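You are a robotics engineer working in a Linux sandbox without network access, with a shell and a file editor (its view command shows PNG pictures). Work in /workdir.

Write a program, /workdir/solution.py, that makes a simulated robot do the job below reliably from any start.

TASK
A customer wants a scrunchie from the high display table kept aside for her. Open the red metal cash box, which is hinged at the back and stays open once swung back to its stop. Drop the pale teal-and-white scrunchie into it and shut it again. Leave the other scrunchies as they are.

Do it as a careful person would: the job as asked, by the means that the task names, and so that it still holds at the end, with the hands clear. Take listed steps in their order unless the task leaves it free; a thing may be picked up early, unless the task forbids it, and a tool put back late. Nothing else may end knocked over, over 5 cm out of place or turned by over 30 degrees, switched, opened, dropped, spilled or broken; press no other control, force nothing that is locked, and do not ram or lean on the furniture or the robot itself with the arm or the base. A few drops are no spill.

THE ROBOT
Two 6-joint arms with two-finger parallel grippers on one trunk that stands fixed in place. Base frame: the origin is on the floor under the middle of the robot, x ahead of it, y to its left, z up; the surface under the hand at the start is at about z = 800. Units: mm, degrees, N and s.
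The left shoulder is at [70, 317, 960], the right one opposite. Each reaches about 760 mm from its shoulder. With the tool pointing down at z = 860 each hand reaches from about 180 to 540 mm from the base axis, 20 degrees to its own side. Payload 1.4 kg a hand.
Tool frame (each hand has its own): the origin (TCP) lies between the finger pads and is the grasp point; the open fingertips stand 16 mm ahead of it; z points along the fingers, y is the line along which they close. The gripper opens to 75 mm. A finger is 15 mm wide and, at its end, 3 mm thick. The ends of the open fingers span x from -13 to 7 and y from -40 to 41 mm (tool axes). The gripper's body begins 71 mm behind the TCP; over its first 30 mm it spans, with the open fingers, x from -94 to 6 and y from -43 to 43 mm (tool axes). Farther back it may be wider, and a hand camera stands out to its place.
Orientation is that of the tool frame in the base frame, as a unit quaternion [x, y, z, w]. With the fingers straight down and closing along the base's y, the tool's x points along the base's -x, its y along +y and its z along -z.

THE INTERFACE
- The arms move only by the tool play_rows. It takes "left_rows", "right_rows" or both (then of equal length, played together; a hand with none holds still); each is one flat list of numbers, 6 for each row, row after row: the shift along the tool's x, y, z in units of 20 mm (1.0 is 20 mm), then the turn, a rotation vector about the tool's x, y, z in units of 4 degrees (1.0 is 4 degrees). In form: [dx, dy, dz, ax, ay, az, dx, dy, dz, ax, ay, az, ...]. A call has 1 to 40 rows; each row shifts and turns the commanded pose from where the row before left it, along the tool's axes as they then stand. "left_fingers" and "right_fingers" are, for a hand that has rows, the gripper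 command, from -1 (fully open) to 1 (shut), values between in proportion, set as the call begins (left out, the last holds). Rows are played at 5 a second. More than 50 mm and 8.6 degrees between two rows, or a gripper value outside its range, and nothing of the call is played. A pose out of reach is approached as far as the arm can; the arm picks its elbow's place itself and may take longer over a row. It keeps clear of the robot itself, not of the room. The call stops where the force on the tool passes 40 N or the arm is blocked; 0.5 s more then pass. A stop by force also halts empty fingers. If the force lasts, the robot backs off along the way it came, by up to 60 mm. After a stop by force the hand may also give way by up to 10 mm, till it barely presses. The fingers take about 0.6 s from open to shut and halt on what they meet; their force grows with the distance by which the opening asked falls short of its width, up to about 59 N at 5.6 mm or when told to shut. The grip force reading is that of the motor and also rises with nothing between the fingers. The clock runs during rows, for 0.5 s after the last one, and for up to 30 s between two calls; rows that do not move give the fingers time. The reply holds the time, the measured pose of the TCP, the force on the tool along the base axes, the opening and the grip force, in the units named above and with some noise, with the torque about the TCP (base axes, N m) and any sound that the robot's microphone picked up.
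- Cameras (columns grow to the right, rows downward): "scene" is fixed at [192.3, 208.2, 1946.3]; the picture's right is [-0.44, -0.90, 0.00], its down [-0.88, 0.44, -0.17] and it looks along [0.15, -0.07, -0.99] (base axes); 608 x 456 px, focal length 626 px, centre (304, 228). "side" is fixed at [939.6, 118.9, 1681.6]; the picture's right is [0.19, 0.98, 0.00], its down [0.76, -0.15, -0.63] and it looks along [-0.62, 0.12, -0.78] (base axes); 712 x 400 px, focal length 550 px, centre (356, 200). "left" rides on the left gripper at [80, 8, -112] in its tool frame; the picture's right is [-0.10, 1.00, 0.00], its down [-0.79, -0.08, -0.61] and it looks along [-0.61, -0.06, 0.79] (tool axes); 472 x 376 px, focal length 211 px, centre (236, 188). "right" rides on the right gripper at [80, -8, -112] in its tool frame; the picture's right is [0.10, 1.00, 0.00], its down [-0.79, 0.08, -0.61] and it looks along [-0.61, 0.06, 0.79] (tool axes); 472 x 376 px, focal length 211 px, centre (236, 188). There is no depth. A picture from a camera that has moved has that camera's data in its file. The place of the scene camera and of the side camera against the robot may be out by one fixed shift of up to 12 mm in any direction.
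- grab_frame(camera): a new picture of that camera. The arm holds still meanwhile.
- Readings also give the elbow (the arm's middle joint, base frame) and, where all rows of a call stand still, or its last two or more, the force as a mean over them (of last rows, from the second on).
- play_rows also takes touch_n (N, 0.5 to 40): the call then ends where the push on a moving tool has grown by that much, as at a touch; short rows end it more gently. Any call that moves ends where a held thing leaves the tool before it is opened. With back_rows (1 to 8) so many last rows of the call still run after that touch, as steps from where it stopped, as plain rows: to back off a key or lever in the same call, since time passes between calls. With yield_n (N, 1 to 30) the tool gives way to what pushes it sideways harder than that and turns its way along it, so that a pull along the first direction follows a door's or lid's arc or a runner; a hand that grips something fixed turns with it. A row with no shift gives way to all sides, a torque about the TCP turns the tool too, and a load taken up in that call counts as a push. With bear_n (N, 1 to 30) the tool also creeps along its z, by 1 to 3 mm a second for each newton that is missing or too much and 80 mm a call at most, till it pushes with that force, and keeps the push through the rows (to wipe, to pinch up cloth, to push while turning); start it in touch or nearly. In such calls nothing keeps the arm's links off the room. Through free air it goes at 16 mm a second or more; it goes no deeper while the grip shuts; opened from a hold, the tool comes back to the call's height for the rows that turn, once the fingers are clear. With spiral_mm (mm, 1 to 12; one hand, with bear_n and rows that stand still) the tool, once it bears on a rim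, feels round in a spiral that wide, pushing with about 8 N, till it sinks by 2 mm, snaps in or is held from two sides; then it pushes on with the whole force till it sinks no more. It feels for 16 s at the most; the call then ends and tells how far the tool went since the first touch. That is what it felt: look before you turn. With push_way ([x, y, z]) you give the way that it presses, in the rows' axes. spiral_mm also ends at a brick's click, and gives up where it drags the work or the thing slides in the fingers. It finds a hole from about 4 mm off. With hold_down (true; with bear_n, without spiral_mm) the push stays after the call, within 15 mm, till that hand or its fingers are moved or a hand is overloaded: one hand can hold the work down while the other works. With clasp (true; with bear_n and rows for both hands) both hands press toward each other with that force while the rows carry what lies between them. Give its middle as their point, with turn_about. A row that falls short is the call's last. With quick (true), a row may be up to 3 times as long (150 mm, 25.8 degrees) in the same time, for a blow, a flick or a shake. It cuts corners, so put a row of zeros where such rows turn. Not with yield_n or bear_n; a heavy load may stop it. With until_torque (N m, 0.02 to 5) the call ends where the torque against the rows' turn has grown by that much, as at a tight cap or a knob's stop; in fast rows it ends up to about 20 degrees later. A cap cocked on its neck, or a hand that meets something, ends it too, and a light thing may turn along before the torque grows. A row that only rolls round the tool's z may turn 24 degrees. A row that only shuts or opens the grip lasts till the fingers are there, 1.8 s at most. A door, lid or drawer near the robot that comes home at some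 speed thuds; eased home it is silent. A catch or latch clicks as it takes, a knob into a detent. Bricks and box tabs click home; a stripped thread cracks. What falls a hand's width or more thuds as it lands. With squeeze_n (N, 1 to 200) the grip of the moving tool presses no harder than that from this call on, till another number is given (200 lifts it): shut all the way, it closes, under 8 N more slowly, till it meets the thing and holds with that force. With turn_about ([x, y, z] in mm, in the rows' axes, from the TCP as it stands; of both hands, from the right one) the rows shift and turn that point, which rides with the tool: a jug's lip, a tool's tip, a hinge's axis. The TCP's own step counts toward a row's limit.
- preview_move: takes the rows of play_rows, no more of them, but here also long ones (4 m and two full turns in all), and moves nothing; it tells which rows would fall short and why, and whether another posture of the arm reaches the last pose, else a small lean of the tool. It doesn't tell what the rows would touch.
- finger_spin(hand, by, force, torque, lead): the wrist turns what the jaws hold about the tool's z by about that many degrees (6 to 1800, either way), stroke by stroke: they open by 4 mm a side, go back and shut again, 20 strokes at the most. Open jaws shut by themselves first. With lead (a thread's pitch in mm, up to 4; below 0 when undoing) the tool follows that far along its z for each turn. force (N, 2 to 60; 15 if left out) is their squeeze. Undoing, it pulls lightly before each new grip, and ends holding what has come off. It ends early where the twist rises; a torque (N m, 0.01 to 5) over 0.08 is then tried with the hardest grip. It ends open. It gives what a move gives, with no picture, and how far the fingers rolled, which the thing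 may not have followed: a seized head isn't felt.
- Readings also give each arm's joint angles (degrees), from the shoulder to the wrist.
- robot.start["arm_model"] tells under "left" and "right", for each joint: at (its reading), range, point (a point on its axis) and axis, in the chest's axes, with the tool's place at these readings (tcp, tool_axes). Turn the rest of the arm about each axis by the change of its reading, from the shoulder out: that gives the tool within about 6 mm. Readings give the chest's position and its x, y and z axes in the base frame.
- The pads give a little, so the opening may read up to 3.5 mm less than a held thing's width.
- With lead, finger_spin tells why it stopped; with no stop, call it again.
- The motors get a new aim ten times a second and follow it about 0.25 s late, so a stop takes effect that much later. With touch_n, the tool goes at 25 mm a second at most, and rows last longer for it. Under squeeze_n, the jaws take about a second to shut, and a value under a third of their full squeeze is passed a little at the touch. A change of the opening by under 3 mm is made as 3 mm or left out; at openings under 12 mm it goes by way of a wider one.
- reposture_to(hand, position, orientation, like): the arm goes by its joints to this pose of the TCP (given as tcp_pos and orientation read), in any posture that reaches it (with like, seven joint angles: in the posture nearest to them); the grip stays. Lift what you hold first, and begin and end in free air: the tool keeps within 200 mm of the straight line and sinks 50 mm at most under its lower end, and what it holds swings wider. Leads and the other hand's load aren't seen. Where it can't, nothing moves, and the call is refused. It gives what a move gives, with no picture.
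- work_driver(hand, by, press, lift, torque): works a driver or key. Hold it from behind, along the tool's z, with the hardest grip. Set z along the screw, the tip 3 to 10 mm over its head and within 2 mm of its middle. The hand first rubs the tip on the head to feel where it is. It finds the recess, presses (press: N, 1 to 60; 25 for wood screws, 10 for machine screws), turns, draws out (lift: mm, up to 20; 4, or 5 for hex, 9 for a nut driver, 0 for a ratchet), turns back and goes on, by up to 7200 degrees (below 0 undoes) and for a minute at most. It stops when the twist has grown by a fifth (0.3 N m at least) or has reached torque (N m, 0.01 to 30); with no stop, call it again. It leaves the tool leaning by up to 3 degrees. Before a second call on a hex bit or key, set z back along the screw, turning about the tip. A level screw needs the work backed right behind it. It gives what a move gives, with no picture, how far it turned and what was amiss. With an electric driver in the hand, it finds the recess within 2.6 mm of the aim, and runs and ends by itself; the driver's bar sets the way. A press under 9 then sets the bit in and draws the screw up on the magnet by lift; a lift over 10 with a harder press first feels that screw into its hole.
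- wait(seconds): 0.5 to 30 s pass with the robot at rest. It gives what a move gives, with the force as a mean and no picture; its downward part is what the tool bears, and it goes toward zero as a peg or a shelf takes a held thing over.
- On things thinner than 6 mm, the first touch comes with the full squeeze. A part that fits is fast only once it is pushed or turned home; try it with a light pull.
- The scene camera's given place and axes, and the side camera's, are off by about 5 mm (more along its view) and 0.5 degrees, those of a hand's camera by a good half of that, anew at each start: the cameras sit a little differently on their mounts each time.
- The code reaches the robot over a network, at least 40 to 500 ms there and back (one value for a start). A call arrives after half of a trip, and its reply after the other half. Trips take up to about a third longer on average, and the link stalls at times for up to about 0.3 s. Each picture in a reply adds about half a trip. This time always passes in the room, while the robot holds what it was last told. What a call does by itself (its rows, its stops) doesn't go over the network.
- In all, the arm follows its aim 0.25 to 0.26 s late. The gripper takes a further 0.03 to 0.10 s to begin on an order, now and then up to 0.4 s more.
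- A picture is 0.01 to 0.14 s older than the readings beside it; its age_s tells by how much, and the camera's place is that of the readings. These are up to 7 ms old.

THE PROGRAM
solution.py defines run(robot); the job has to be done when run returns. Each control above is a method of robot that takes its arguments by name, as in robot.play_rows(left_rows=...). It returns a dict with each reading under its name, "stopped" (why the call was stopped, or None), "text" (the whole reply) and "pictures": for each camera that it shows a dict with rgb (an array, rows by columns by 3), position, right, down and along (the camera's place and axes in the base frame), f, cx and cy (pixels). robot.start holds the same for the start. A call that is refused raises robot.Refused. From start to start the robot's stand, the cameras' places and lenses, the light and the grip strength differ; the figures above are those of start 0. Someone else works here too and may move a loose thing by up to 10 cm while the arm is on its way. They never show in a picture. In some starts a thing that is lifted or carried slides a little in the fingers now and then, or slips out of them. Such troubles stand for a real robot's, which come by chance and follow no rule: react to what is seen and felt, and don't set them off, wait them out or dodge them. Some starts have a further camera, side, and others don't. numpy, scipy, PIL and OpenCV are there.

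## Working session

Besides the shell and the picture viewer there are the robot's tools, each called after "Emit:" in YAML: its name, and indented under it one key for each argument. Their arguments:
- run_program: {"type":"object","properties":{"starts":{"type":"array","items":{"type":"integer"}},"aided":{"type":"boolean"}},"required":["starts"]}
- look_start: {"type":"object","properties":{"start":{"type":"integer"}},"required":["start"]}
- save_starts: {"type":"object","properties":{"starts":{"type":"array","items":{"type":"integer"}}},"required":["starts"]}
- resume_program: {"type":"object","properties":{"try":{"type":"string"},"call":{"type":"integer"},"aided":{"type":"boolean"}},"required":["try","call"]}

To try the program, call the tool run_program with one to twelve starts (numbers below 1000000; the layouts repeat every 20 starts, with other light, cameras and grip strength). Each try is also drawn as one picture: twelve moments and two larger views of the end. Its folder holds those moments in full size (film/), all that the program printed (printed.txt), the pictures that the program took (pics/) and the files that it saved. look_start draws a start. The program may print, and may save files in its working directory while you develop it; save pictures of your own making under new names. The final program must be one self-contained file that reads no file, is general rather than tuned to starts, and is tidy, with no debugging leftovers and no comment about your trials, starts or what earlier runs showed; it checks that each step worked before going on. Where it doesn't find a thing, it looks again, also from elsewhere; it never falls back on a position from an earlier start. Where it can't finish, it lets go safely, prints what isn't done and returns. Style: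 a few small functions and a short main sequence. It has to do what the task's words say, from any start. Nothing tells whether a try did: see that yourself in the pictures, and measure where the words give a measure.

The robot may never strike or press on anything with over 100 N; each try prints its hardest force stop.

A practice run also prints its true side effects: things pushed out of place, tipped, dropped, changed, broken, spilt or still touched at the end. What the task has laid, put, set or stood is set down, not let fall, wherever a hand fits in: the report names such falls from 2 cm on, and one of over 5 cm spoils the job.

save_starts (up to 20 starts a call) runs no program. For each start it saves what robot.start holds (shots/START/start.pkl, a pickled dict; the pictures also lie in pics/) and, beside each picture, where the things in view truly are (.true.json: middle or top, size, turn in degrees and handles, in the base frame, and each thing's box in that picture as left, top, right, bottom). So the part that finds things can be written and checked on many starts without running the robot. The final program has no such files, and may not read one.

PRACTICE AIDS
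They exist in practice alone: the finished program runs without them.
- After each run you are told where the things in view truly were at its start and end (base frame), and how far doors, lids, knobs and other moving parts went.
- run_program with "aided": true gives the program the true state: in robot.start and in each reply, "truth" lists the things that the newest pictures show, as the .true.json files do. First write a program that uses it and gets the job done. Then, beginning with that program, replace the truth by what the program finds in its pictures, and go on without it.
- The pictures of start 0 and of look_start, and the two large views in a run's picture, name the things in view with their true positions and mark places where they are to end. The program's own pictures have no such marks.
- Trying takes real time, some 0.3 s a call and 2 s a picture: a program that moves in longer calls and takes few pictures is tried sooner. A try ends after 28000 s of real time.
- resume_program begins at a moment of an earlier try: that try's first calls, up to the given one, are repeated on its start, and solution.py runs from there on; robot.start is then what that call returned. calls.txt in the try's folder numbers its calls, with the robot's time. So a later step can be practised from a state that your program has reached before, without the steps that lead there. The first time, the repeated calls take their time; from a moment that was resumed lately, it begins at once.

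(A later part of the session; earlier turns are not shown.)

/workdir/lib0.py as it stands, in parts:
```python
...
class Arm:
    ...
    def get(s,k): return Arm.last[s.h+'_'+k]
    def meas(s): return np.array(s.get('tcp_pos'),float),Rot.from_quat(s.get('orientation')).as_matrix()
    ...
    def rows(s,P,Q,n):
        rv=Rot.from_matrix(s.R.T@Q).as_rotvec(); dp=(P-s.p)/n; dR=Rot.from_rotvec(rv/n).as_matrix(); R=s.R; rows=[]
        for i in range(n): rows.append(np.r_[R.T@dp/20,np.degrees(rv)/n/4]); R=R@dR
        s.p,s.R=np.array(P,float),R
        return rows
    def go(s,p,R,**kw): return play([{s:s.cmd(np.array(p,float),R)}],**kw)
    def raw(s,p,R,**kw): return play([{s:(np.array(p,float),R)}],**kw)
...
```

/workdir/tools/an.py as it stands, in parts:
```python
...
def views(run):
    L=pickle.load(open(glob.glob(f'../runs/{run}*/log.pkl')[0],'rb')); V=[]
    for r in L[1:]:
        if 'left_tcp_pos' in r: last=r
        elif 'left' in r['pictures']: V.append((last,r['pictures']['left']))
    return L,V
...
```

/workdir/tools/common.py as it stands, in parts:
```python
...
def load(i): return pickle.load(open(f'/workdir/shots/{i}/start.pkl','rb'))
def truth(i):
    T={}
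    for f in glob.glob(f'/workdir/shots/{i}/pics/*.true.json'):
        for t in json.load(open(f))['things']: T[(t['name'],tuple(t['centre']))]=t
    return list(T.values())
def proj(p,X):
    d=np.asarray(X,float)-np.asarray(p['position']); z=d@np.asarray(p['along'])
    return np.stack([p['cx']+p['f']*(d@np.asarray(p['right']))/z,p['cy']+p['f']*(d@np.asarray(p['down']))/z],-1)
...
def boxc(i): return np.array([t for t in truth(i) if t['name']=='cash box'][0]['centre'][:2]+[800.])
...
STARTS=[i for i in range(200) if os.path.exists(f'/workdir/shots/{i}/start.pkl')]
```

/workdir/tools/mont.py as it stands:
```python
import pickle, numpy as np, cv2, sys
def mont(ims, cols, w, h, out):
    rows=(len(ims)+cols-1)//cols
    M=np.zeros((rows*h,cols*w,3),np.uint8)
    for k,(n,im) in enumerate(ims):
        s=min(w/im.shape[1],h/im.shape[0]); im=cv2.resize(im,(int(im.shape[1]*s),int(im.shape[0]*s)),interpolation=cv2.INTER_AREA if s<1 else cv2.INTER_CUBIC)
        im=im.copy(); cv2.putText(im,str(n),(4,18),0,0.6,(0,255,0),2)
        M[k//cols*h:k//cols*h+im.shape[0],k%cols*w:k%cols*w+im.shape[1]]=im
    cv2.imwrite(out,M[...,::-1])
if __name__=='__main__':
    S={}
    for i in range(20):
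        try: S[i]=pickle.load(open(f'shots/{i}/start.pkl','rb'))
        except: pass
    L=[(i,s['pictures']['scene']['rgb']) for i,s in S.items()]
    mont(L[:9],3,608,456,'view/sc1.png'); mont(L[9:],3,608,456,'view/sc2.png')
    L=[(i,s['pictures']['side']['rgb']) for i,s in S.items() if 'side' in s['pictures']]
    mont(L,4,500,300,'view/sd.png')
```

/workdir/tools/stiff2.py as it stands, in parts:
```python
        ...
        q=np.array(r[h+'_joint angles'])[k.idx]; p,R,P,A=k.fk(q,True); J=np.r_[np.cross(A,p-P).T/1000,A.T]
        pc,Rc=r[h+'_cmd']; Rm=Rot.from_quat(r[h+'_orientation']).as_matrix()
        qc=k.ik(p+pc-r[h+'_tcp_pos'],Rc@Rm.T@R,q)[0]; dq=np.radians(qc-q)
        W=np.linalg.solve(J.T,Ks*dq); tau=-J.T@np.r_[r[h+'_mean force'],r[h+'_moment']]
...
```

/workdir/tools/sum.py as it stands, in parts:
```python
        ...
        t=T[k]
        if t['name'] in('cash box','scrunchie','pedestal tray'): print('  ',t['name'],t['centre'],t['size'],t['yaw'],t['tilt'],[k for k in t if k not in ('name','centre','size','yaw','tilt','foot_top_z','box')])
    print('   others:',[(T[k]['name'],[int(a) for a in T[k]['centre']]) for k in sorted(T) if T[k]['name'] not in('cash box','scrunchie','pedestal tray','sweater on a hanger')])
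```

View /workdir/view/a.png

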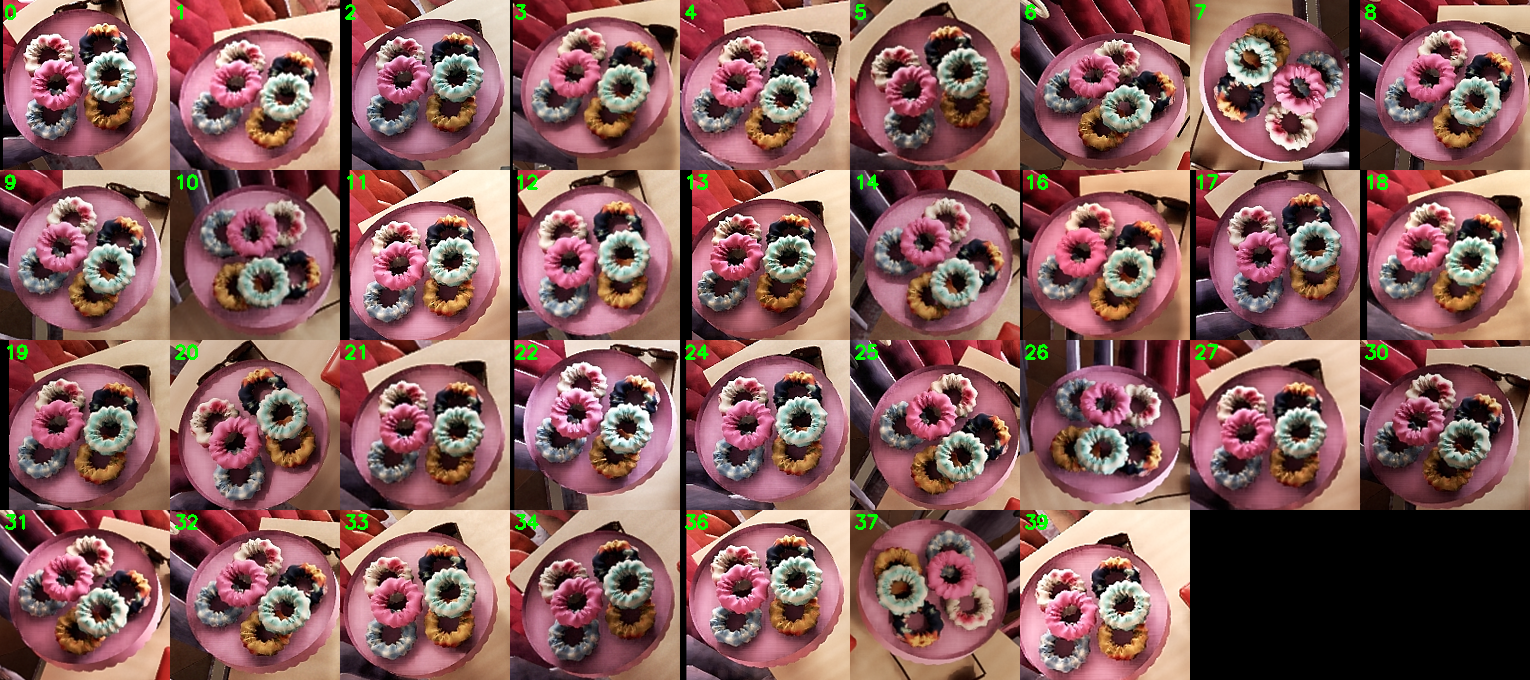

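```bash
mkdir -p /workdir/src; cd /workdir/src; cat > a_see.py <<'EOF'
"""Open the red cash box, put the teal scrunchie into it and shut it again.

Lengths are in mm, angles in degrees and poses are 4 x 4 matrices. The box's own frame has its
origin under its middle, x toward the hinge, y to the left and z up.
"""
import cv2
import numpy as np
from numpy.linalg import inv, norm
from scipy.spatial import ConvexHull
from scipy.spatial.transform import Rotation


# ---------------------------------------------------------------- geometry

def pose(shift=(0, 0, 0), turn=(0, 0, 0)):
    matrix = np.eye(4)
    matrix[:3, :3] = cv2.Rodrigues(np.radians(np.array(turn, float)))[0]
    matrix[:3, 3] = shift
    return matrix


def apply(matrix, points):
    return np.asarray(points, float) @ matrix[:3, :3].T + matrix[:3, 3]


def turn_of(matrix):
    return Rotation.from_matrix(matrix[:3, :3]).as_rotvec(degrees=True)


def hand_pose(place, heading, pitch, roll=0, point=(0, 0, 0)):
    """The pose that puts a point of the tool at a place, pointing `pitch` below the horizon."""
    return (pose(place, (0, 0, heading)) @ pose(turn=(0, 90 + pitch, 0))
            @ pose(turn=(0, 0, roll)) @ pose(-np.array(point)))


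class Solid:
    """A convex shape, given by its corners."""

    def __init__(self, corners):
        hull = ConvexHull(corners)
        self.planes = hull.equations
        pairs = [(f, g, np.delete(hull.simplices[f], k)) for f, others in enumerate(hull.neighbors)
                 for k, g in enumerate(others) if f < g]
        self.faces = np.array([(f, g) for f, g, _ in pairs])
        self.ends = hull.points[[ends for _, _, ends in pairs]]

    def hit(self, eye, rays):
        """Which of the rays from the eye meet the shape."""
        slope = rays @ self.planes[:, :3].T + 1e-12
        reach = -(self.planes @ np.append(eye, 1)) / slope
        return np.where(slope < 0, reach, 0).max(-1) < np.where(slope > 0, reach, np.inf).min(-1)

    def outline(self, eye, step):
        """Points on the outline as seen from the eye, each with the way out of the shape."""
        facing = (self.planes @ np.append(eye, 1) > 0)[self.faces]
        points, outs = [], []
        for edge in np.flatnonzero(facing[:, 0] != facing[:, 1]):
            a, b = self.ends[edge]
            count = int(norm(b - a) / step + 0.7)
            out = np.cross(a - eye, b - a)
            out *= np.sign(out @ self.planes[self.faces[edge], :3].sum(0)) / norm(out)
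            points += [a + (b - a) * (k + 0.5) / count for k in range(count)]
            outs += [out] * count
        return np.reshape(points, (-1, 3)), np.reshape(outs, (-1, 3))


def shell(*levels):
    """A shape from level rectangles with cut corners: (height, half depth, half width, cut)."""
    return Solid([(sx * (depth - cx), sy * (width - cy), z) for z, depth, width, cut in levels
                  for sx in (-1, 1) for sy in (-1, 1) for cx, cy in ((cut, 0), (0, cut))])


def finger(side, opening):
    back = [(-1.7, 0, 15.6), (-9.7, 0, 9.3), (-20.9, 0, -5.8), (-41.2, 0, -37.5), (-60, 0, -66)]
    outer = [(8, 0.9, 14.5), (8, 3.7, 0.1), (8, 6.3, -14.5), (8, 15.5, -36.3), (8, 22.5, -53.2),
             (8, 27, -66)]
    return Solid((np.array(back + outer + [(8, 0, 15), (8, 0, -66)]) + (0, opening / 2, 0))
                 * (1, side, 1))


BODY = shell((0, 75.7, 115.8, 1.3), (53, 83.2, 125, 5.4))
LID = shell((53, 83.2, 125, 5.4), (76, 81.8, 122.9, 6), (81.4, 73.4, 110.4, 4))
LIP = Solid([(x, y, z) for x in (-89, -82) for y in (-35, 35) for z in (57, 65)])
HINGE = np.array([84.5, 0, 54])
LID_STOP = 105
SCRUNCHIE = Solid([(r * np.cos(a), r * np.sin(a), z) for a in np.arange(20) * np.pi / 10
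                   for r, z in ((32, -13), (41, -5), (41, 5), (32, 13))])
PALM = Solid([(x, y, z) for x in (-94, 16) for y in (-62, 62) for z in (-100, -56)])
TABLE = 800


# ---------------------------------------------------------------- what is known

class Belief:
    """Best values and joint spread of where the things are and how far the robot's data are off."""

    SPREAD = {"box": (300, 300, 4, 40), "lid": (1,), "scrunchie": (300, 300, 100),
              "scene": (8, 8, 10, 0.5, 0.5, 0.5), "side": (8, 8, 10, 0.5, 0.5, 0.5),
              **{hand + part: spread for hand in ("left", "right") for part, spread in (
                  ("", (3, 3, 3, 0.3, 0.3, 0.3)), (" arm", (4, 4, 4, 1.2, 1.2, 1.2)),
                  (" wrist", (3, 3, 3, 2.5, 2.5, 2.5)))}}

    def __init__(self):
        ends = np.cumsum([len(spread) for spread in self.SPREAD.values()])
        self.index = {name: np.arange(end - len(spread), end)
                      for (name, spread), end in zip(self.SPREAD.items(), ends)}
        self.values = np.zeros(ends[-1])
        self.cov = np.diag(np.concatenate(list(self.SPREAD.values())) ** 2.0)

    def __getitem__(self, name):
        return self.values[self.index[name]]

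    def __setitem__(self, name, value):
        self.values[self.index[name]] = value

    def copy(self):
        twin = copy.copy(self)
        twin.values, twin.cov = self.values.copy(), self.cov.copy()
        return twin

    def loosen(self, name, spread):
        self.cov[self.index[name], self.index[name]] += np.square(spread)

    def fitted(self, prior, misfit, names, scale):
        """Robust Gauss-Newton steps from here that weigh `misfit` (pixels) against the prior."""
        result, firmness = self.copy(), inv(prior.cov)
        for _ in range(3):
            error = misfit(result)
            slopes = np.zeros((len(error), len(self.values)))
            for i in np.concatenate([self.index[name] for name in names]):
                result.values[i] += 0.01
                slopes[:, i] = (misfit(result) - error) / 0.01
                result.values[i] -= 0.01
            weights = min(1, 40 / len(error)) / (scale ** 2 + error ** 2)
            result.cov = inv(firmness + slopes.T * weights @ slopes)
            result.values -= result.cov @ (slopes.T @ (weights * error)
                                           + firmness @ (result.values - prior.values))
        return result

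    def box(self):
        x, y, z, heading = self["box"]
        return pose((x, y, TABLE + z), (0, 0, heading))

    def lid(self, angle=None):
        angle = self["lid"][0] if angle is None else angle
        return self.box() @ pose(HINGE, (0, angle, 0)) @ pose(-HINGE)

    def scrunchie(self):
        return pose(self["scrunchie"])

    def errors(self, hand):
        """The two poses between which a read tool pose is put to give the true one."""
        arm, wrist, middle = self[hand + " arm"], self[hand + " wrist"], np.array([380, 200, 900])
        return pose(middle + arm[:3], arm[3:]) @ pose(-middle), pose(wrist[:3], wrist[3:])

    def true(self, hand, read):
        arm, wrist = self.errors(hand)
        return arm @ read @ wrist

    def read(self, hand, true):
        arm, wrist = self.errors(hand)
        return inv(arm) @ true @ inv(wrist)


# ---------------------------------------------------------------- seeing

def redness(rgb):
    r, g, b = np.moveaxis(np.log(rgb + 12), -1, 0)
    return np.clip((r - g - abs(g - b) - 0.1) / 0.5, 0, 1)


def tealness(rgb):
    r, g, b = np.moveaxis(np.log(rgb + 25), -1, 0)
    return (np.clip((g - r + 0.1) / 0.12, 0, 1) * np.clip((g - b + 0.08) / 0.06, 0, 1)
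            * np.clip((rgb[..., 1] - 45) / 35, 0, 1))


def darkness(rgb):
    return np.clip(5 - np.log(rgb.max(-1) + 25), 0, 1)


def camera_pose(picture):
    matrix = pose(picture["position"])
    axes = np.transpose([picture[axis] for axis in ("right", "down", "along")])
    matrix[:3, :3] = Rotation.from_matrix(axes).as_matrix()
    return matrix


class View:
    """A picture, and how things would show in it for a given belief."""

    def __init__(self, name, picture, arm=None):
        self.name, self.rgb = name, picture["rgb"].astype(np.float32)
        self.focal, self.centre = picture["f"], np.array([picture["cx"], picture["cy"]]) - 0.5
        self.read, self.arm = camera_pose(picture), arm
        self.unknowns, self.gripper = [name], []
        if arm:
            self.unknowns += [name + " arm", name + " wrist"]
            self.gripper = [(solid, self.tool) for solid in
                            (finger(1, arm.width), finger(-1, arm.width), PALM)]

    def tool(self, belief):
        return belief.true(self.name, self.read @ inv(self.arm.mount))

    def camera(self, belief):
        given = self.tool(belief) @ self.arm.mount if self.arm else self.read
        return given @ pose(belief[self.name][:3], belief[self.name][3:])

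    def pixels(self, belief, frame, points):
        seen = apply(inv(self.camera(belief)) @ frame(belief), points)
        return self.centre + self.focal * seen[:, :2] / np.maximum(seen[:, 2:], 1)

    def covered(self, belief, parts, pixels):
        rays = np.insert((pixels - self.centre) / self.focal, 2, 1, axis=-1)
        hit = np.zeros(pixels.shape[:-1], bool)
        for solid, frame in parts:
            eye = inv(frame(belief)) @ self.camera(belief)
            hit |= solid.hit(eye[:3, 3], rays @ eye[:3, :3].T)
        return hit

    def outline(self, belief, parts, blockers):
        """For each part, the points of the common outline that are in plain view, with normals."""
        found = []
        for part in parts:
            solid, frame = part
            eye = (inv(frame(belief)) @ self.camera(belief))[:3, 3]
            points, outs = solid.outline(eye, max(2, 3 * norm(eye) / self.focal))
            at = self.pixels(belief, frame, points)
            normals = self.pixels(belief, frame, points + outs * 0.1) - at
            normals /= norm(normals, axis=1)[:, None] + 1e-9
            keep = np.all((at > 5) & (at < np.array(self.rgb.shape[1::-1]) - 6), axis=1)
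            others = [other for other in parts if other is not part] + blockers
            keep &= ~self.covered(belief, others, at + 3 * normals)
            keep &= ~self.covered(belief, blockers, at - 3 * normals)
            found.append((frame, points[keep], normals[keep]))
        return found

    def edges(self, colour, at, normals, reach):
        """Where the colour ends along each normal, in pixels from `at`; NaN where it does not."""
        steps = np.arange(-reach - 3, reach + 3.1, 0.5)
        grid = (at[:, None] + steps[:, None] * normals[:, None]).astype(np.float32)
        line = cv2.remap(self.rgb, grid, None, cv2.INTER_LINEAR, borderMode=cv2.BORDER_REPLICATE)
        shade = colour(line)
        drop = (shade[:, :-12] + shade[:, 2:-10] - shade[:, 10:-2] - shade[:, 12:]) / 2
        best = drop.argmax(1)
        window = line[np.arange(len(at))[:, None], best[:, None] + np.arange(13)]
        inside, outside = window[:, :3].mean(1)[:, None], window[:, 10:].mean(1)[:, None]
        share = (((window[:, 2:11] - outside) * (inside - outside)).sum(2)
                 / (((inside - outside) ** 2).sum(2) + 1e-6))
        offset = steps[best + 2] - 0.25 + np.clip(share, 0, 1).sum(1) / 2
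        return np.where(drop.max(1) > 0.3, offset, np.nan)

    def search(self, belief, parts, colour, reach):
        """Slides the parts' shadow over the picture; gives the best score (0 to 1) and shift."""
        cell = 4
        shade = cv2.resize(colour(self.rgb), None, fx=1 / cell, fy=1 / cell,
                           interpolation=cv2.INTER_AREA) * 2 - 1
        grid = np.moveaxis(np.indices(shade.shape)[::-1], 0, -1) * cell + (cell - 1) / 2
        shade[self.covered(belief, self.gripper, grid)] = 0
        shadow = self.covered(belief, parts, grid).astype(np.float32)
        border = cv2.dilate(shadow, np.ones((5, 5))) - shadow
        if not shadow.any() or not border.any():
            return 0, np.zeros(2)
        pad = int(reach / cell)
        scores = cv2.matchTemplate(np.pad(shade, pad),
                                   shadow / shadow.sum() - border / border.sum(), cv2.TM_CCORR)
        _, score, _, where = cv2.minMaxLoc(scores)
        return score / 2, (np.array(where) - pad) * cell

    def fit(self, prior, parts, colour, names, shift=(0, 0), reaches=(12, 7, 4, 3), grain=0.6):
        """Lays the parts' outline on the colour's edges; gives the belief and the share that fits."""
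        blockers = [] if parts[0] in self.gripper else self.gripper
        belief, share = prior, 0
        for reach in reaches:
            outline = self.outline(belief, parts, blockers)
            normals = np.concatenate([n for _, _, n in outline])

            def place(guess):
                return np.concatenate([self.pixels(guess, frame, p) for frame, p, _ in outline])

            if len(normals) < 12:
                return prior, 0
            at = place(belief) + shift
            offsets = self.edges(colour, at, normals, reach)
            good = np.isfinite(offsets)
            if good.sum() < 10:
                return prior, 0

            def misfit(guess):
                return (((place(guess) - at) * normals).sum(1) - offsets)[good]

            if np.any(shift):
                belief = belief.fitted(prior, lambda guess: (place(guess) - at).ravel(),
                                       names + self.unknowns, 5)
            belief = belief.fitted(prior, misfit, names + self.unknowns, max(grain, reach / 5))
            share, shift = np.sum(abs(misfit(belief)) < 2.5 * grain) / len(good), (0, 0)
        return belief, share


BOX_PARTS = [(BODY, Belief.box), (LID, Belief.lid), (LIP, Belief.lid)]
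SCRUNCHIE_PARTS = [(SCRUNCHIE, Belief.scrunchie)]
EOF
sed -i 's/^import cv2$/import copy\n\nimport cv2/' a_see.py
cat > ../tools/dv.py <<'EOF'
import sys,time; sys.path.insert(0,'/workdir/src')
from common import load,truth,boxc,teal,STARTS,save,pickle,glob
from mont import mont
exec(open('/workdir/src/a_see.py').read())
np.set_printoptions(precision=1,suppress=True,linewidth=200)
class FakeArm:
    def __init__(s,st,h):
        T=pose(st[h+'_tcp_pos']); T[:3,:3]=Rotation.from_quat(st[h+'_orientation']).as_matrix(); s.mount=inv(T)@camera_pose(st['pictures'][h]); s.width=st[h+'_width']
def draw(v,b,parts,colour=None,z=2,gamma=.7,blockers=None):
    im=cv2.resize(v.rgb,None,fx=z,fy=z,interpolation=cv2.INTER_CUBIC).clip(0,255); im=(255*(im/255.)**gamma).astype(np.uint8)
    for fr,p,n in v.outline(b,parts,v.gripper if blockers is None else blockers):
        if not len(p): continue
        at=v.pixels(b,fr,p); off=v.edges(colour,at,n,3) if colour else np.zeros(len(at))
        for u,o in zip(at,off): cv2.circle(im,tuple(np.int32(((u+.5)*z-.5)*8)),8 if z<3 else 12,(0,255,0) if abs(o)<1.5 else (255,255,0) if np.isfinite(o) else (0,128,255),-1,cv2.LINE_AA,3)
    return im
def views(run):
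    L=pickle.load(open(glob.glob(f'/workdir/runs/{run}*/log.pkl')[0],'rb')); last=L[0]; V=[]
    for r in L[1:]:
        if 'left_tcp_pos' in r: last=r
        for cam,p in r.get('pictures',{}).items():
            a=None
            if cam in('left','right'): a=FakeArm(L[0],cam); a.width=last[cam+'_width']
            v=View(cam,p,a); v.last=last; v.truth={t['name']:t for t in r.get('truth',[])}; V.append(v)
    return L[0],V
EOF
cd ../tools; cat > t1.py <<'EOF'
from dv import *
ims=[]
for i in STARTS:
    st=load(i); t=time.time(); b=Belief(); b['box']=(400,150,0,0); v=View('scene',st['pictures']['scene']); best=[]
    for h in range(-40,61,10):
        g=b.copy(); g['box']=(400,150,0,h); best.append((*v.search(g,BOX_PARTS,redness,300),g))
    sc,sh,g=max(best,key=lambda t:t[0])
    g,share=v.fit(g,BOX_PARTS,redness,['box','lid'],sh)
    o=f"{i} {sc:.2f} {share:.2f} {g['box']-[*boxc(i)[:2],0,11]}"
    ims.append((i,draw(v,g,BOX_PARTS,redness))); u=v.pixels(g,Belief.box,[(0,0,40)])[0]*2; x,y=np.maximum(np.int32(u-220),0); ims[-1]=(i,ims[-1][1][y:y+440,x:x+440])
    v=View('side',st['pictures']['side']); sc,sh=v.search(g,BOX_PARTS,redness,40); g,share=v.fit(g,BOX_PARTS,redness,['box','lid'],sh)
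    print(o,f"| {sc:.2f} {share:.2f}",g['box']-[*boxc(i)[:2],0,11],g['lid'],round(time.time()-t,1))
mont(ims[:15],5,360,360,'../view/a.png')
EOF
python3 t1.py
```

```text
0 0.85 0.81 [14.9  4.3  0.3  0.1] | 0.85 0.95 [ 8.5  5.6 -0.1  0.1] [0.4] 1.2
1 0.77 0.94 [-2.2 -4.7 -0.6  0.4] | 0.81 0.98 [ 1.5  1.2 -0.2  0.3] [-0.3] 0.9
2 0.80 0.78 [11.  -8.2 -0.4 -0.9] | 0.85 0.87 [ 8.9 -0.8 -0.3 -0.4] [-0.6] 1.0
3 0.81 0.98 [14.4  1.  -1.4 -0.1] | 0.82 0.98 [12.1 -2.8 -1.7 -0.1] [-0.1] 1.2
4 0.84 0.98 [-10.4  10.   -0.2   0.1] | 0.85 0.66 [-9.9  5.2 -1.9  0.2] [0.] 1.1
5 0.86 0.73 [-3.1 -1.8  0.   0.4] | 0.77 0.82 [ 2.6  3.1 -0.3  0.3] [-1.3] 1.1
6 0.82 0.69 [ -2.8 -11.4  -0.8   0.3] | 0.81 0.97 [ 0.7 -7.7 -0.2  0.2] [-0.7] 1.0
7 0.79 0.92 [-4.6  0.3  0.1  0.2] | 0.68 0.37 [ 2.3 -1.  -2.   0.2] [-0.4] 0.9
8 0.83 0.91 [ -1.5 -12.3   0.4  -0.1] | 0.45 0.34 [ -1.2 -10.1   1.5  -1.3] [-0.2] 1.1
9 0.83 0.82 [-0.3 -0.   0.   0.3] | 0.80 0.77 [2.6 6.7 0.4 0.4] [-1.5] 1.1
10 0.83 0.72 [ 3.4 -9.   0.9 -0.2] | 0.87 0.90 [ 5.2 -9.6  0.1 -0.2] [-0.3] 1.1
11 0.79 0.85 [-6.9  8.7 -1.1  0.2] | 0.61 0.75 [-4.5  3.8 -2.2  0.1] [-0.7] 1.1
12 0.82 0.96 [-11.    3.3   1.   -0.2] | 0.78 0.69 [-6.2  4.3  1.8 -0.2] [-0.9] 1.0
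13 0.82 0.79 [15.1 11.4 -2.1  1. ] | 0.78 0.93 [10.9  2.3 -2.9  0.5] [-0.3] 1.3
14 0.86 0.92 [ -1.4 -10.6  -0.4  -0. ] | 0.84 0.79 [-2.9 -6.3 -0.5  0. ] [-1.5] 1.2
16 0.84 0.79 [-12.3   0.3  -0.2   0.2] | 0.85 0.82 [-11.1   3.8  -0.3   0.3] [-0.8] 1.2
17 0.81 0.87 [ -9.6 -19.4   1.4  -0.3] | 0.76 0.89 [ -4.4 -13.4   1.2  -0.2] [0.1] 1.1
18 0.83 0.89 [ 2.9 -2.9  0.2  0.1] | 0.59 0.72 [ 6.1 -1.4 -1.   0.2] [-0.2] 1.1
19 0.80 0.96 [-5.3  4.4  0.5 -0. ] | 0.87 0.99 [-0.8  6.8  0.   0.1] [-0.5] 1.1
20 0.81 0.91 [-5.2  5.3 -0.1  0.6] | 0.70 0.80 [-2.4  7.8 -0.3  0.4] [-0.6] 1.1
21 0.84 0.72 [-12.   -5.7  -0.5   0. ] | 0.70 0.77 [ 6.9 10.9 -0.1 -0.1] [-0.8] 1.2
22 0.83 0.74 [11.8 -8.2  0.1  0.1] | 0.71 0.40 [  6.2 -13.2  -1.6   0.8] [0.] 1.0
24 0.85 0.88 [ -0.2 -11.5   0.1   0.2] | 0.74 0.83 [  2.2 -10.8  -0.3   0.1] [0.3] 1.2
25 0.87 0.84 [ -6.3 -25.4   0.8  -0.5] | 0.77 0.86 [ -0.3 -16.4   0.1  -0.4] [0.6] 1.1
26 0.50 0.42 [-4.6 -8.6  2.1 -0.4] | 0.54 0.69 [-8.1 -6.8  1.3 -0.1] [-0.3] 1.1
27 0.84 0.74 [-15.1   7.9   0.1  -0.3] | 0.49 0.67 [-12.9   9.3  -0.9  -0.1] [-0.6] 1.1
30 0.83 0.88 [-10.2   6.2  -0.1  -0. ] | 0.71 0.84 [-9.2 10.2  0.1  0.1] [-0.5] 1.2
31 0.77 0.69 [ 1.1 -3.5  1.7 -0.1] | 0.85 0.98 [-2.3  2.6  1.8 -0. ] [-1.1] 1.2
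32 0.83 0.83 [  6.  -15.3   0.8   0.6] | 0.71 0.86 [ -0.3 -14.9  -0.8   0.5] [0.8] 1.2
33 0.77 0.76 [ 1.5  7.4 -0.2  0.1] | 0.78 0.71 [9.2 7.6 1.2 0.3] [-0.3] 1.2
34 0.79 0.70 [-11.   -4.6  -0.2   1.3] | 0.74 0.71 [-4.1 -4.3  0.1  0.8] [-0.8] 1.1
36 0.84 0.75 [ 18.5 -13.   -0.4   0.7] | 0.59 0.76 [15.2 -8.9 -1.2  0.6] [-0.2] 1.2
37 0.86 0.74 [-14.9   5.3   0.9   1. ] | 0.82 0.66 [-9.   4.1  0.2  0.5] [-0.4] 1.2
39 0.84 0.66 [-14.9  26.2  -1.5   0.6] | 0.60 0.72 [-7.5 10.9 -1.7  0.3] [-0.6] 1.2
```

View /workdir/view/a.png

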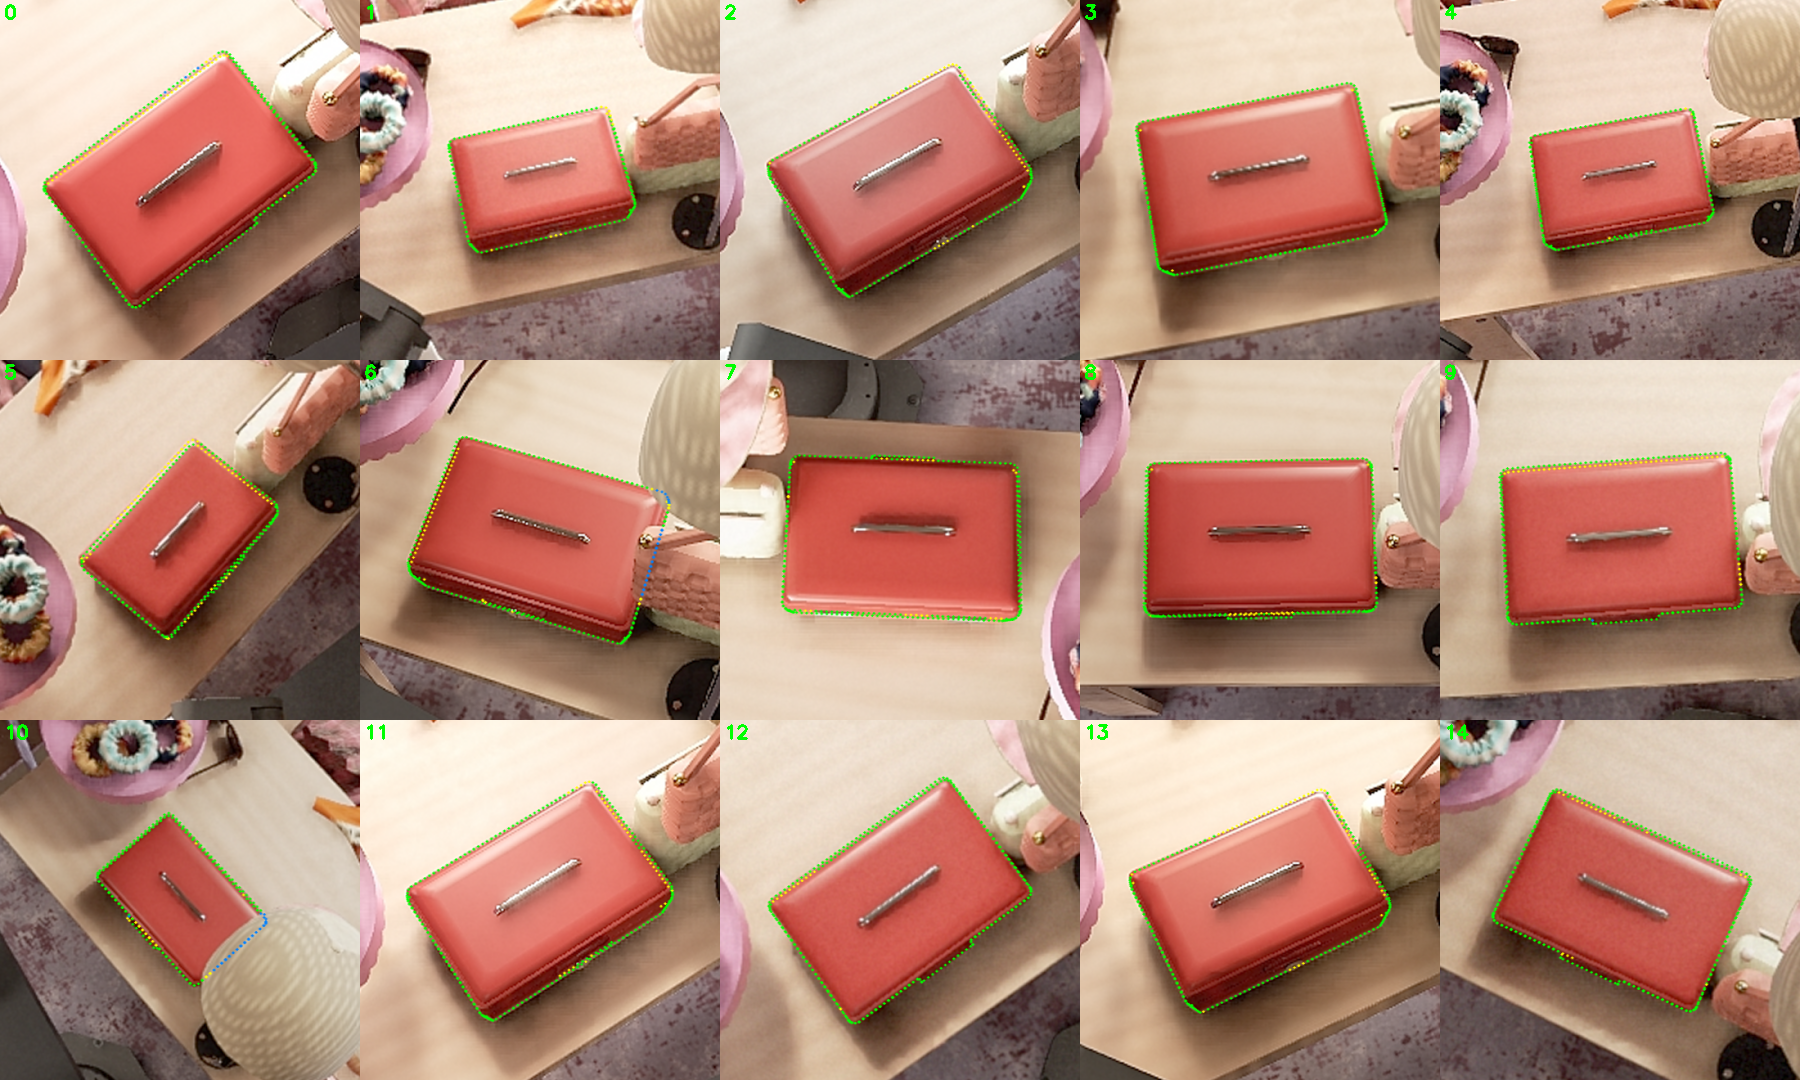

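```bash
cd /workdir/src; python3 - <<'EOF'
s=open('a_see.py').read()
s=s.replace("""            keep &= ~self.covered(belief, others, at + 3 * normals)
            keep &= ~self.covered(belief, blockers, at - 3 * normals)
""","""            for margin, hiders in ((3, others), (0.3, others), (-3, blockers)):
                keep &= ~self.covered(belief, hiders, at + margin * normals)
""")
open('a_see.py','w').write(s)
EOF
cd ../tools; cat > t2.py <<'EOF'
from dv import *
run=sys.argv[1]; st,V=views(run); ims=[]
b=Belief(); b['box']=(457,243,0,11); v=View('scene',st['pictures']['scene']); sc,sh=v.search(b,BOX_PARTS,redness,100); b,_=v.fit(b,BOX_PARTS,redness,['box','lid'],sh)
first=True
for v in V:
    if v.name!='left': continue
    t=time.time(); o=''
    if first:
        for w in (V0 for V0 in [v]):
            b,s=w.fit(b,w.gripper[:2],darkness,[],reaches=(10,7,4,3)); o+=f"fing {s:.2f} {b['left']} "; ims.append(('f',draw(w,b,w.gripper[:2],darkness,3,blockers=[])[360:900,180:1260]))
    else: b.loosen('box',(20,20,0,5))
    first=False
    b.loosen('left wrist',(.7,.7,.7,.3,.3,.3)); th=v.truth.get('cash box lid',{}).get('now',0); b['lid']=th; b.loosen('lid',2)
    sc,sh=v.search(b,BOX_PARTS,redness,48); b,s=v.fit(b,BOX_PARTS,redness,['box','lid'],sh)
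    T=inv(b.lid())@v.tool(b); tb=v.truth.get('cash box')
    print(o,f"{sc:.2f} {sh} {s:.2f} lid {th} {b['lid']} box",b['box']-[*tb['centre'][:2],0,tb['yaw']+90] if tb else '','vertex',apply(T,(-9.7,0,9.3)),'y',T[:3,1]*57.3,v.arm.width,round(time.time()-t,1))
    ims.append((f'{th}',draw(v,b,BOX_PARTS,redness)))
print(b['left arm'],b['left wrist'],b['left'])
mont(ims[:16],4,472,376,'../view/a.png')
EOF
python3 t2.py 016
```

```text
fing 0.22 [ 4.3 -2.   1.5  0.1  0.1 -0.1]  0.53 [ 8 -4] 0.61 lid -0.0 [-1.] box [-2.3 -1.  -0.7 -0.3] vertex [-81.2   2.6  63.8] y [ 1.5 57.3 -0.5] 69.9 0.5
 0.43 [ 28 -16] 0.47 lid 5.2 [6.] box [ 4.6 12.7 -0.6 -2.2] vertex [-91.1 -13.3  71. ] y [ 0.3 57.3 -0.5] 69.9 0.3
 0.52 [-8  0] 0.59 lid 5.9 [7.7] box [ 8.9 10.3 -0.5 -1.9] vertex [-93.6  -8.8  69. ] y [ 0.5 57.3  0.1] 69.9 0.3
 0.49 [-28  -8] 0.72 lid 9.5 [7.5] box [ 0.4 -2.6 -0.5 -2. ] vertex [-85.9   0.6  68.9] y [-0.1 57.3  0.3] 69.7 0.3
 0.65 [4 0] 0.67 lid 18.4 [19.2] box [ 0.7  2.8 -0.5 -1.7] vertex [-86.2  -0.7  60.9] y [-0.3 57.3  0.6] 69.9 0.3
 0.70 [0 0] 0.78 lid 32.3 [33.7] box [ 0.2  2.3 -0.5 -1.5] vertex [-86.5   0.5  60.6] y [ 0.2 57.3  0.4] 69.9 0.3
 0.71 [0 0] 0.46 lid 46.7 [47.6] box [ 1.3  2.9 -0.3 -1.3] vertex [-87.1   0.5  62.1] y [ 0.1 57.3  0.5] 69.9 0.3
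 0.75 [0 4] 0.81 lid 61.3 [60.2] box [ 8.7  4.7 -0.2 -1.3] vertex [-93.3   0.6  61.5] y [-0.  57.3  0.4] 69.9 0.3
 0.65 [0 0] 0.67 lid 75.8 [75.4] box [ 6.2  5.1 -0.3 -1.5] vertex [-91.7  -0.1  60.6] y [-0.2 57.3  0.2] 69.9 0.3
 0.67 [ 0 -4] 0.58 lid 87.8 [87.6] box [ 5.7  7.1 -0.2 -2. ] vertex [-93.7  -1.5  58.8] y [-0.2 57.3 -0.6] 69.9 0.4
 0.58 [ 0 -4] 0.54 lid 100.3 [100.6] box [ 3.8  4.9 -0.2 -1.5] vertex [-97.1  -0.8  56.7] y [-0.3 57.3 -0.1] 69.7 0.3
 0.60 [0 4] 0.80 lid 105.0 [105.1] box [ 4.8  3.4 -0.2 -1.2] vertex [-97.4  -0.1  55.9] y [-0.2 57.3  0.2] 69.7 0.3
 0.59 [0 4] 0.77 lid 105.0 [105.5] box [ 4.   3.4 -0.2 -1.2] vertex [-97.6  -0.2  55.6] y [-0.2 57.3  0.2] 74.8 0.3
 0.63 [0 4] 0.66 lid 105.0 [105.6] box [ 2.8  3.1 -0.2 -1.1] vertex [-121.     0.4   52. ] y [-0.  57.3  0.2] 75.1 0.3
[-0.7  0.1  1.  -0.6 -0.3 -0.2] [-6.   0.2 -0.2  2.5 -0.3 -0.1] [ 4.4 -2.   1.5  0.1  0.1 -0.1]
```

View /workdir/view/a.png

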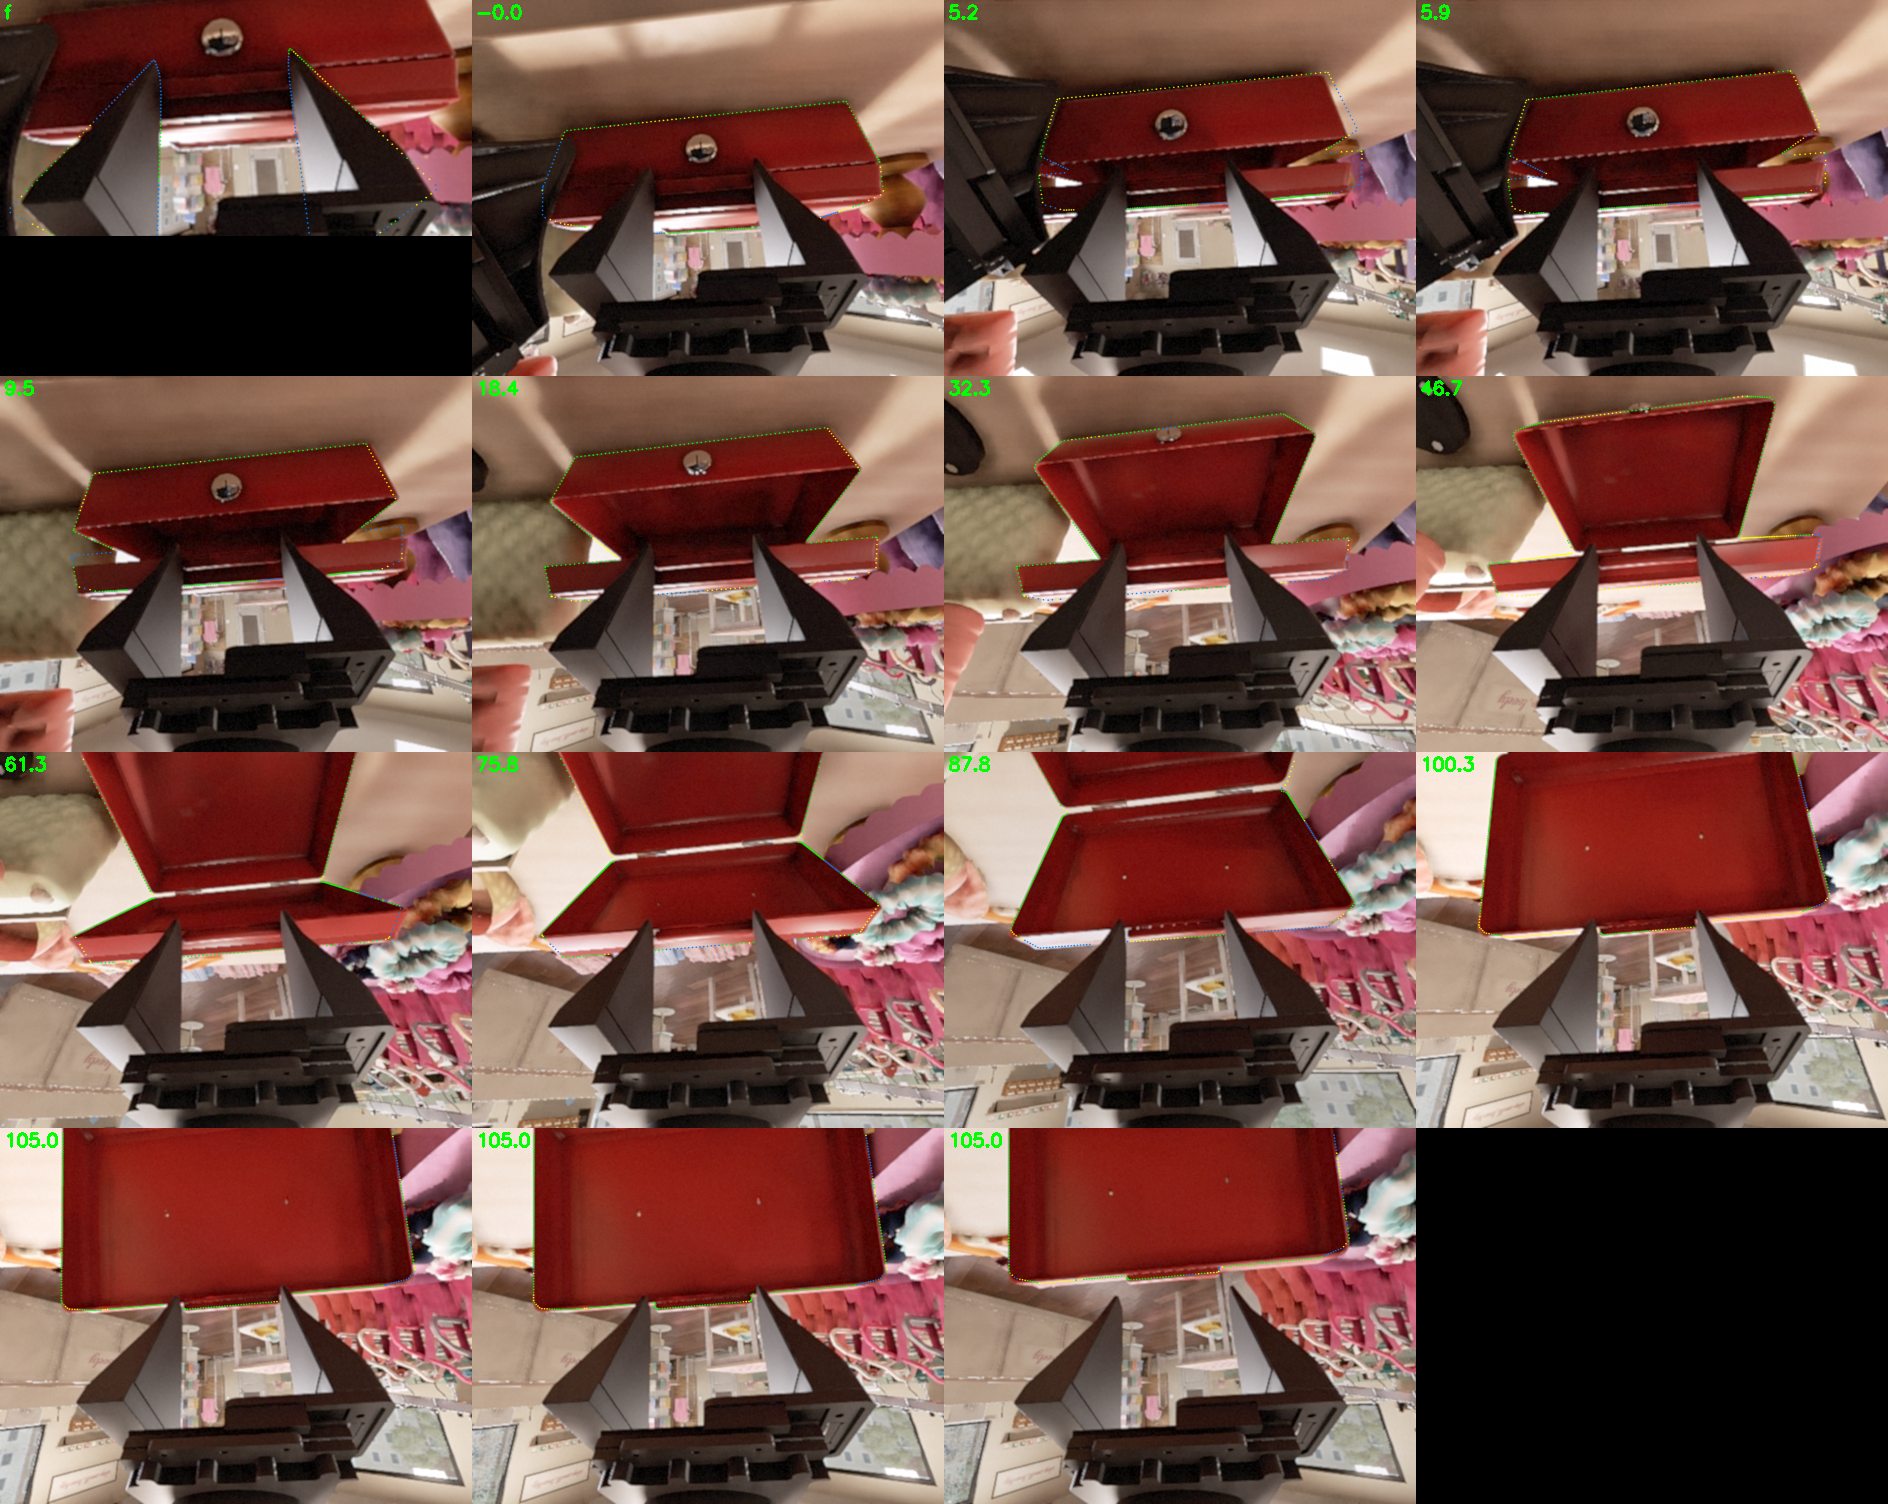

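```bash
cd /workdir; cat > body.py <<'EOF'
def run(robot):
    L,Rt=Arm(robot,'left'),Arm(robot,'right')
    L.go([210,470,1050],tool(10,80,0)); L.go([300,200,1050],tool(0,90,0))
    def prev(a,pts):
        keep=a.p.copy(),a.R.copy(); rows=[]
        for p,R,n in pts: rows+=a.rows(np.array(p,float),R,n)
        a.p,a.R=keep
        r=robot.preview_move(**{a.h+'_rows':[float(x) for x in np.ravel(rows)]}); print(r['text'][:420].replace('\n',' | '))
    R=tool(0,90,0)
    prev(L,[([120,100,1050],tool(-70,90,0),1),([120,100,950],tool(-70,90,0),1),([120,100,780],tool(-70,90,0),34)])
    R=tool(11,50,0)
    prev(L,[([330,155,900],R,1),([330,155,860],R,1),([240,155,860],R,30)])
    Rt.go([230,-290,1000],tool(10,80,0),right_fingers=1); Rt.go([230,-170,1000],tool(40,55,0)); L.go([300,350,1050],tool(0,90,0))
    R=tool(36,28,0)
    prev(Rt,[([330,60,950],R,1),([330,60,830],R,1),([240,60,830],R,30)])
    c=np.array([386,172,800.]); Rb=Rot.from_euler('z',11,degrees=True).as_matrix(); R=tool(11,55,0)
    p=c+Rb@[-100,0,75]-R@[-2,0,16]
    L.go(p+[0,0,80],R); L.go(p,R,still=2); print(Rb.T@(L.meas()[0]-p))
    for d in(1,1,1,1,-1,-1,-1,-1,-2,2,2,-4):
        L.raw(L.p+Rb@[0,d,0],R,still=1); print(d,Rb.T@(L.p-p),Rb.T@(L.meas()[0]-p))
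    for d in(4,4,-8,8):
        L.raw(L.p+Rb@[d,0,0],R,still=1,step=3); print(d,Rb.T@(L.p-p),Rb.T@(L.meas()[0]-p))
    for c in('left','side','scene'): robot.grab_frame(camera=c)
EOF
cat lib0.py body.py > solution.py
```

```text
(no output)
```

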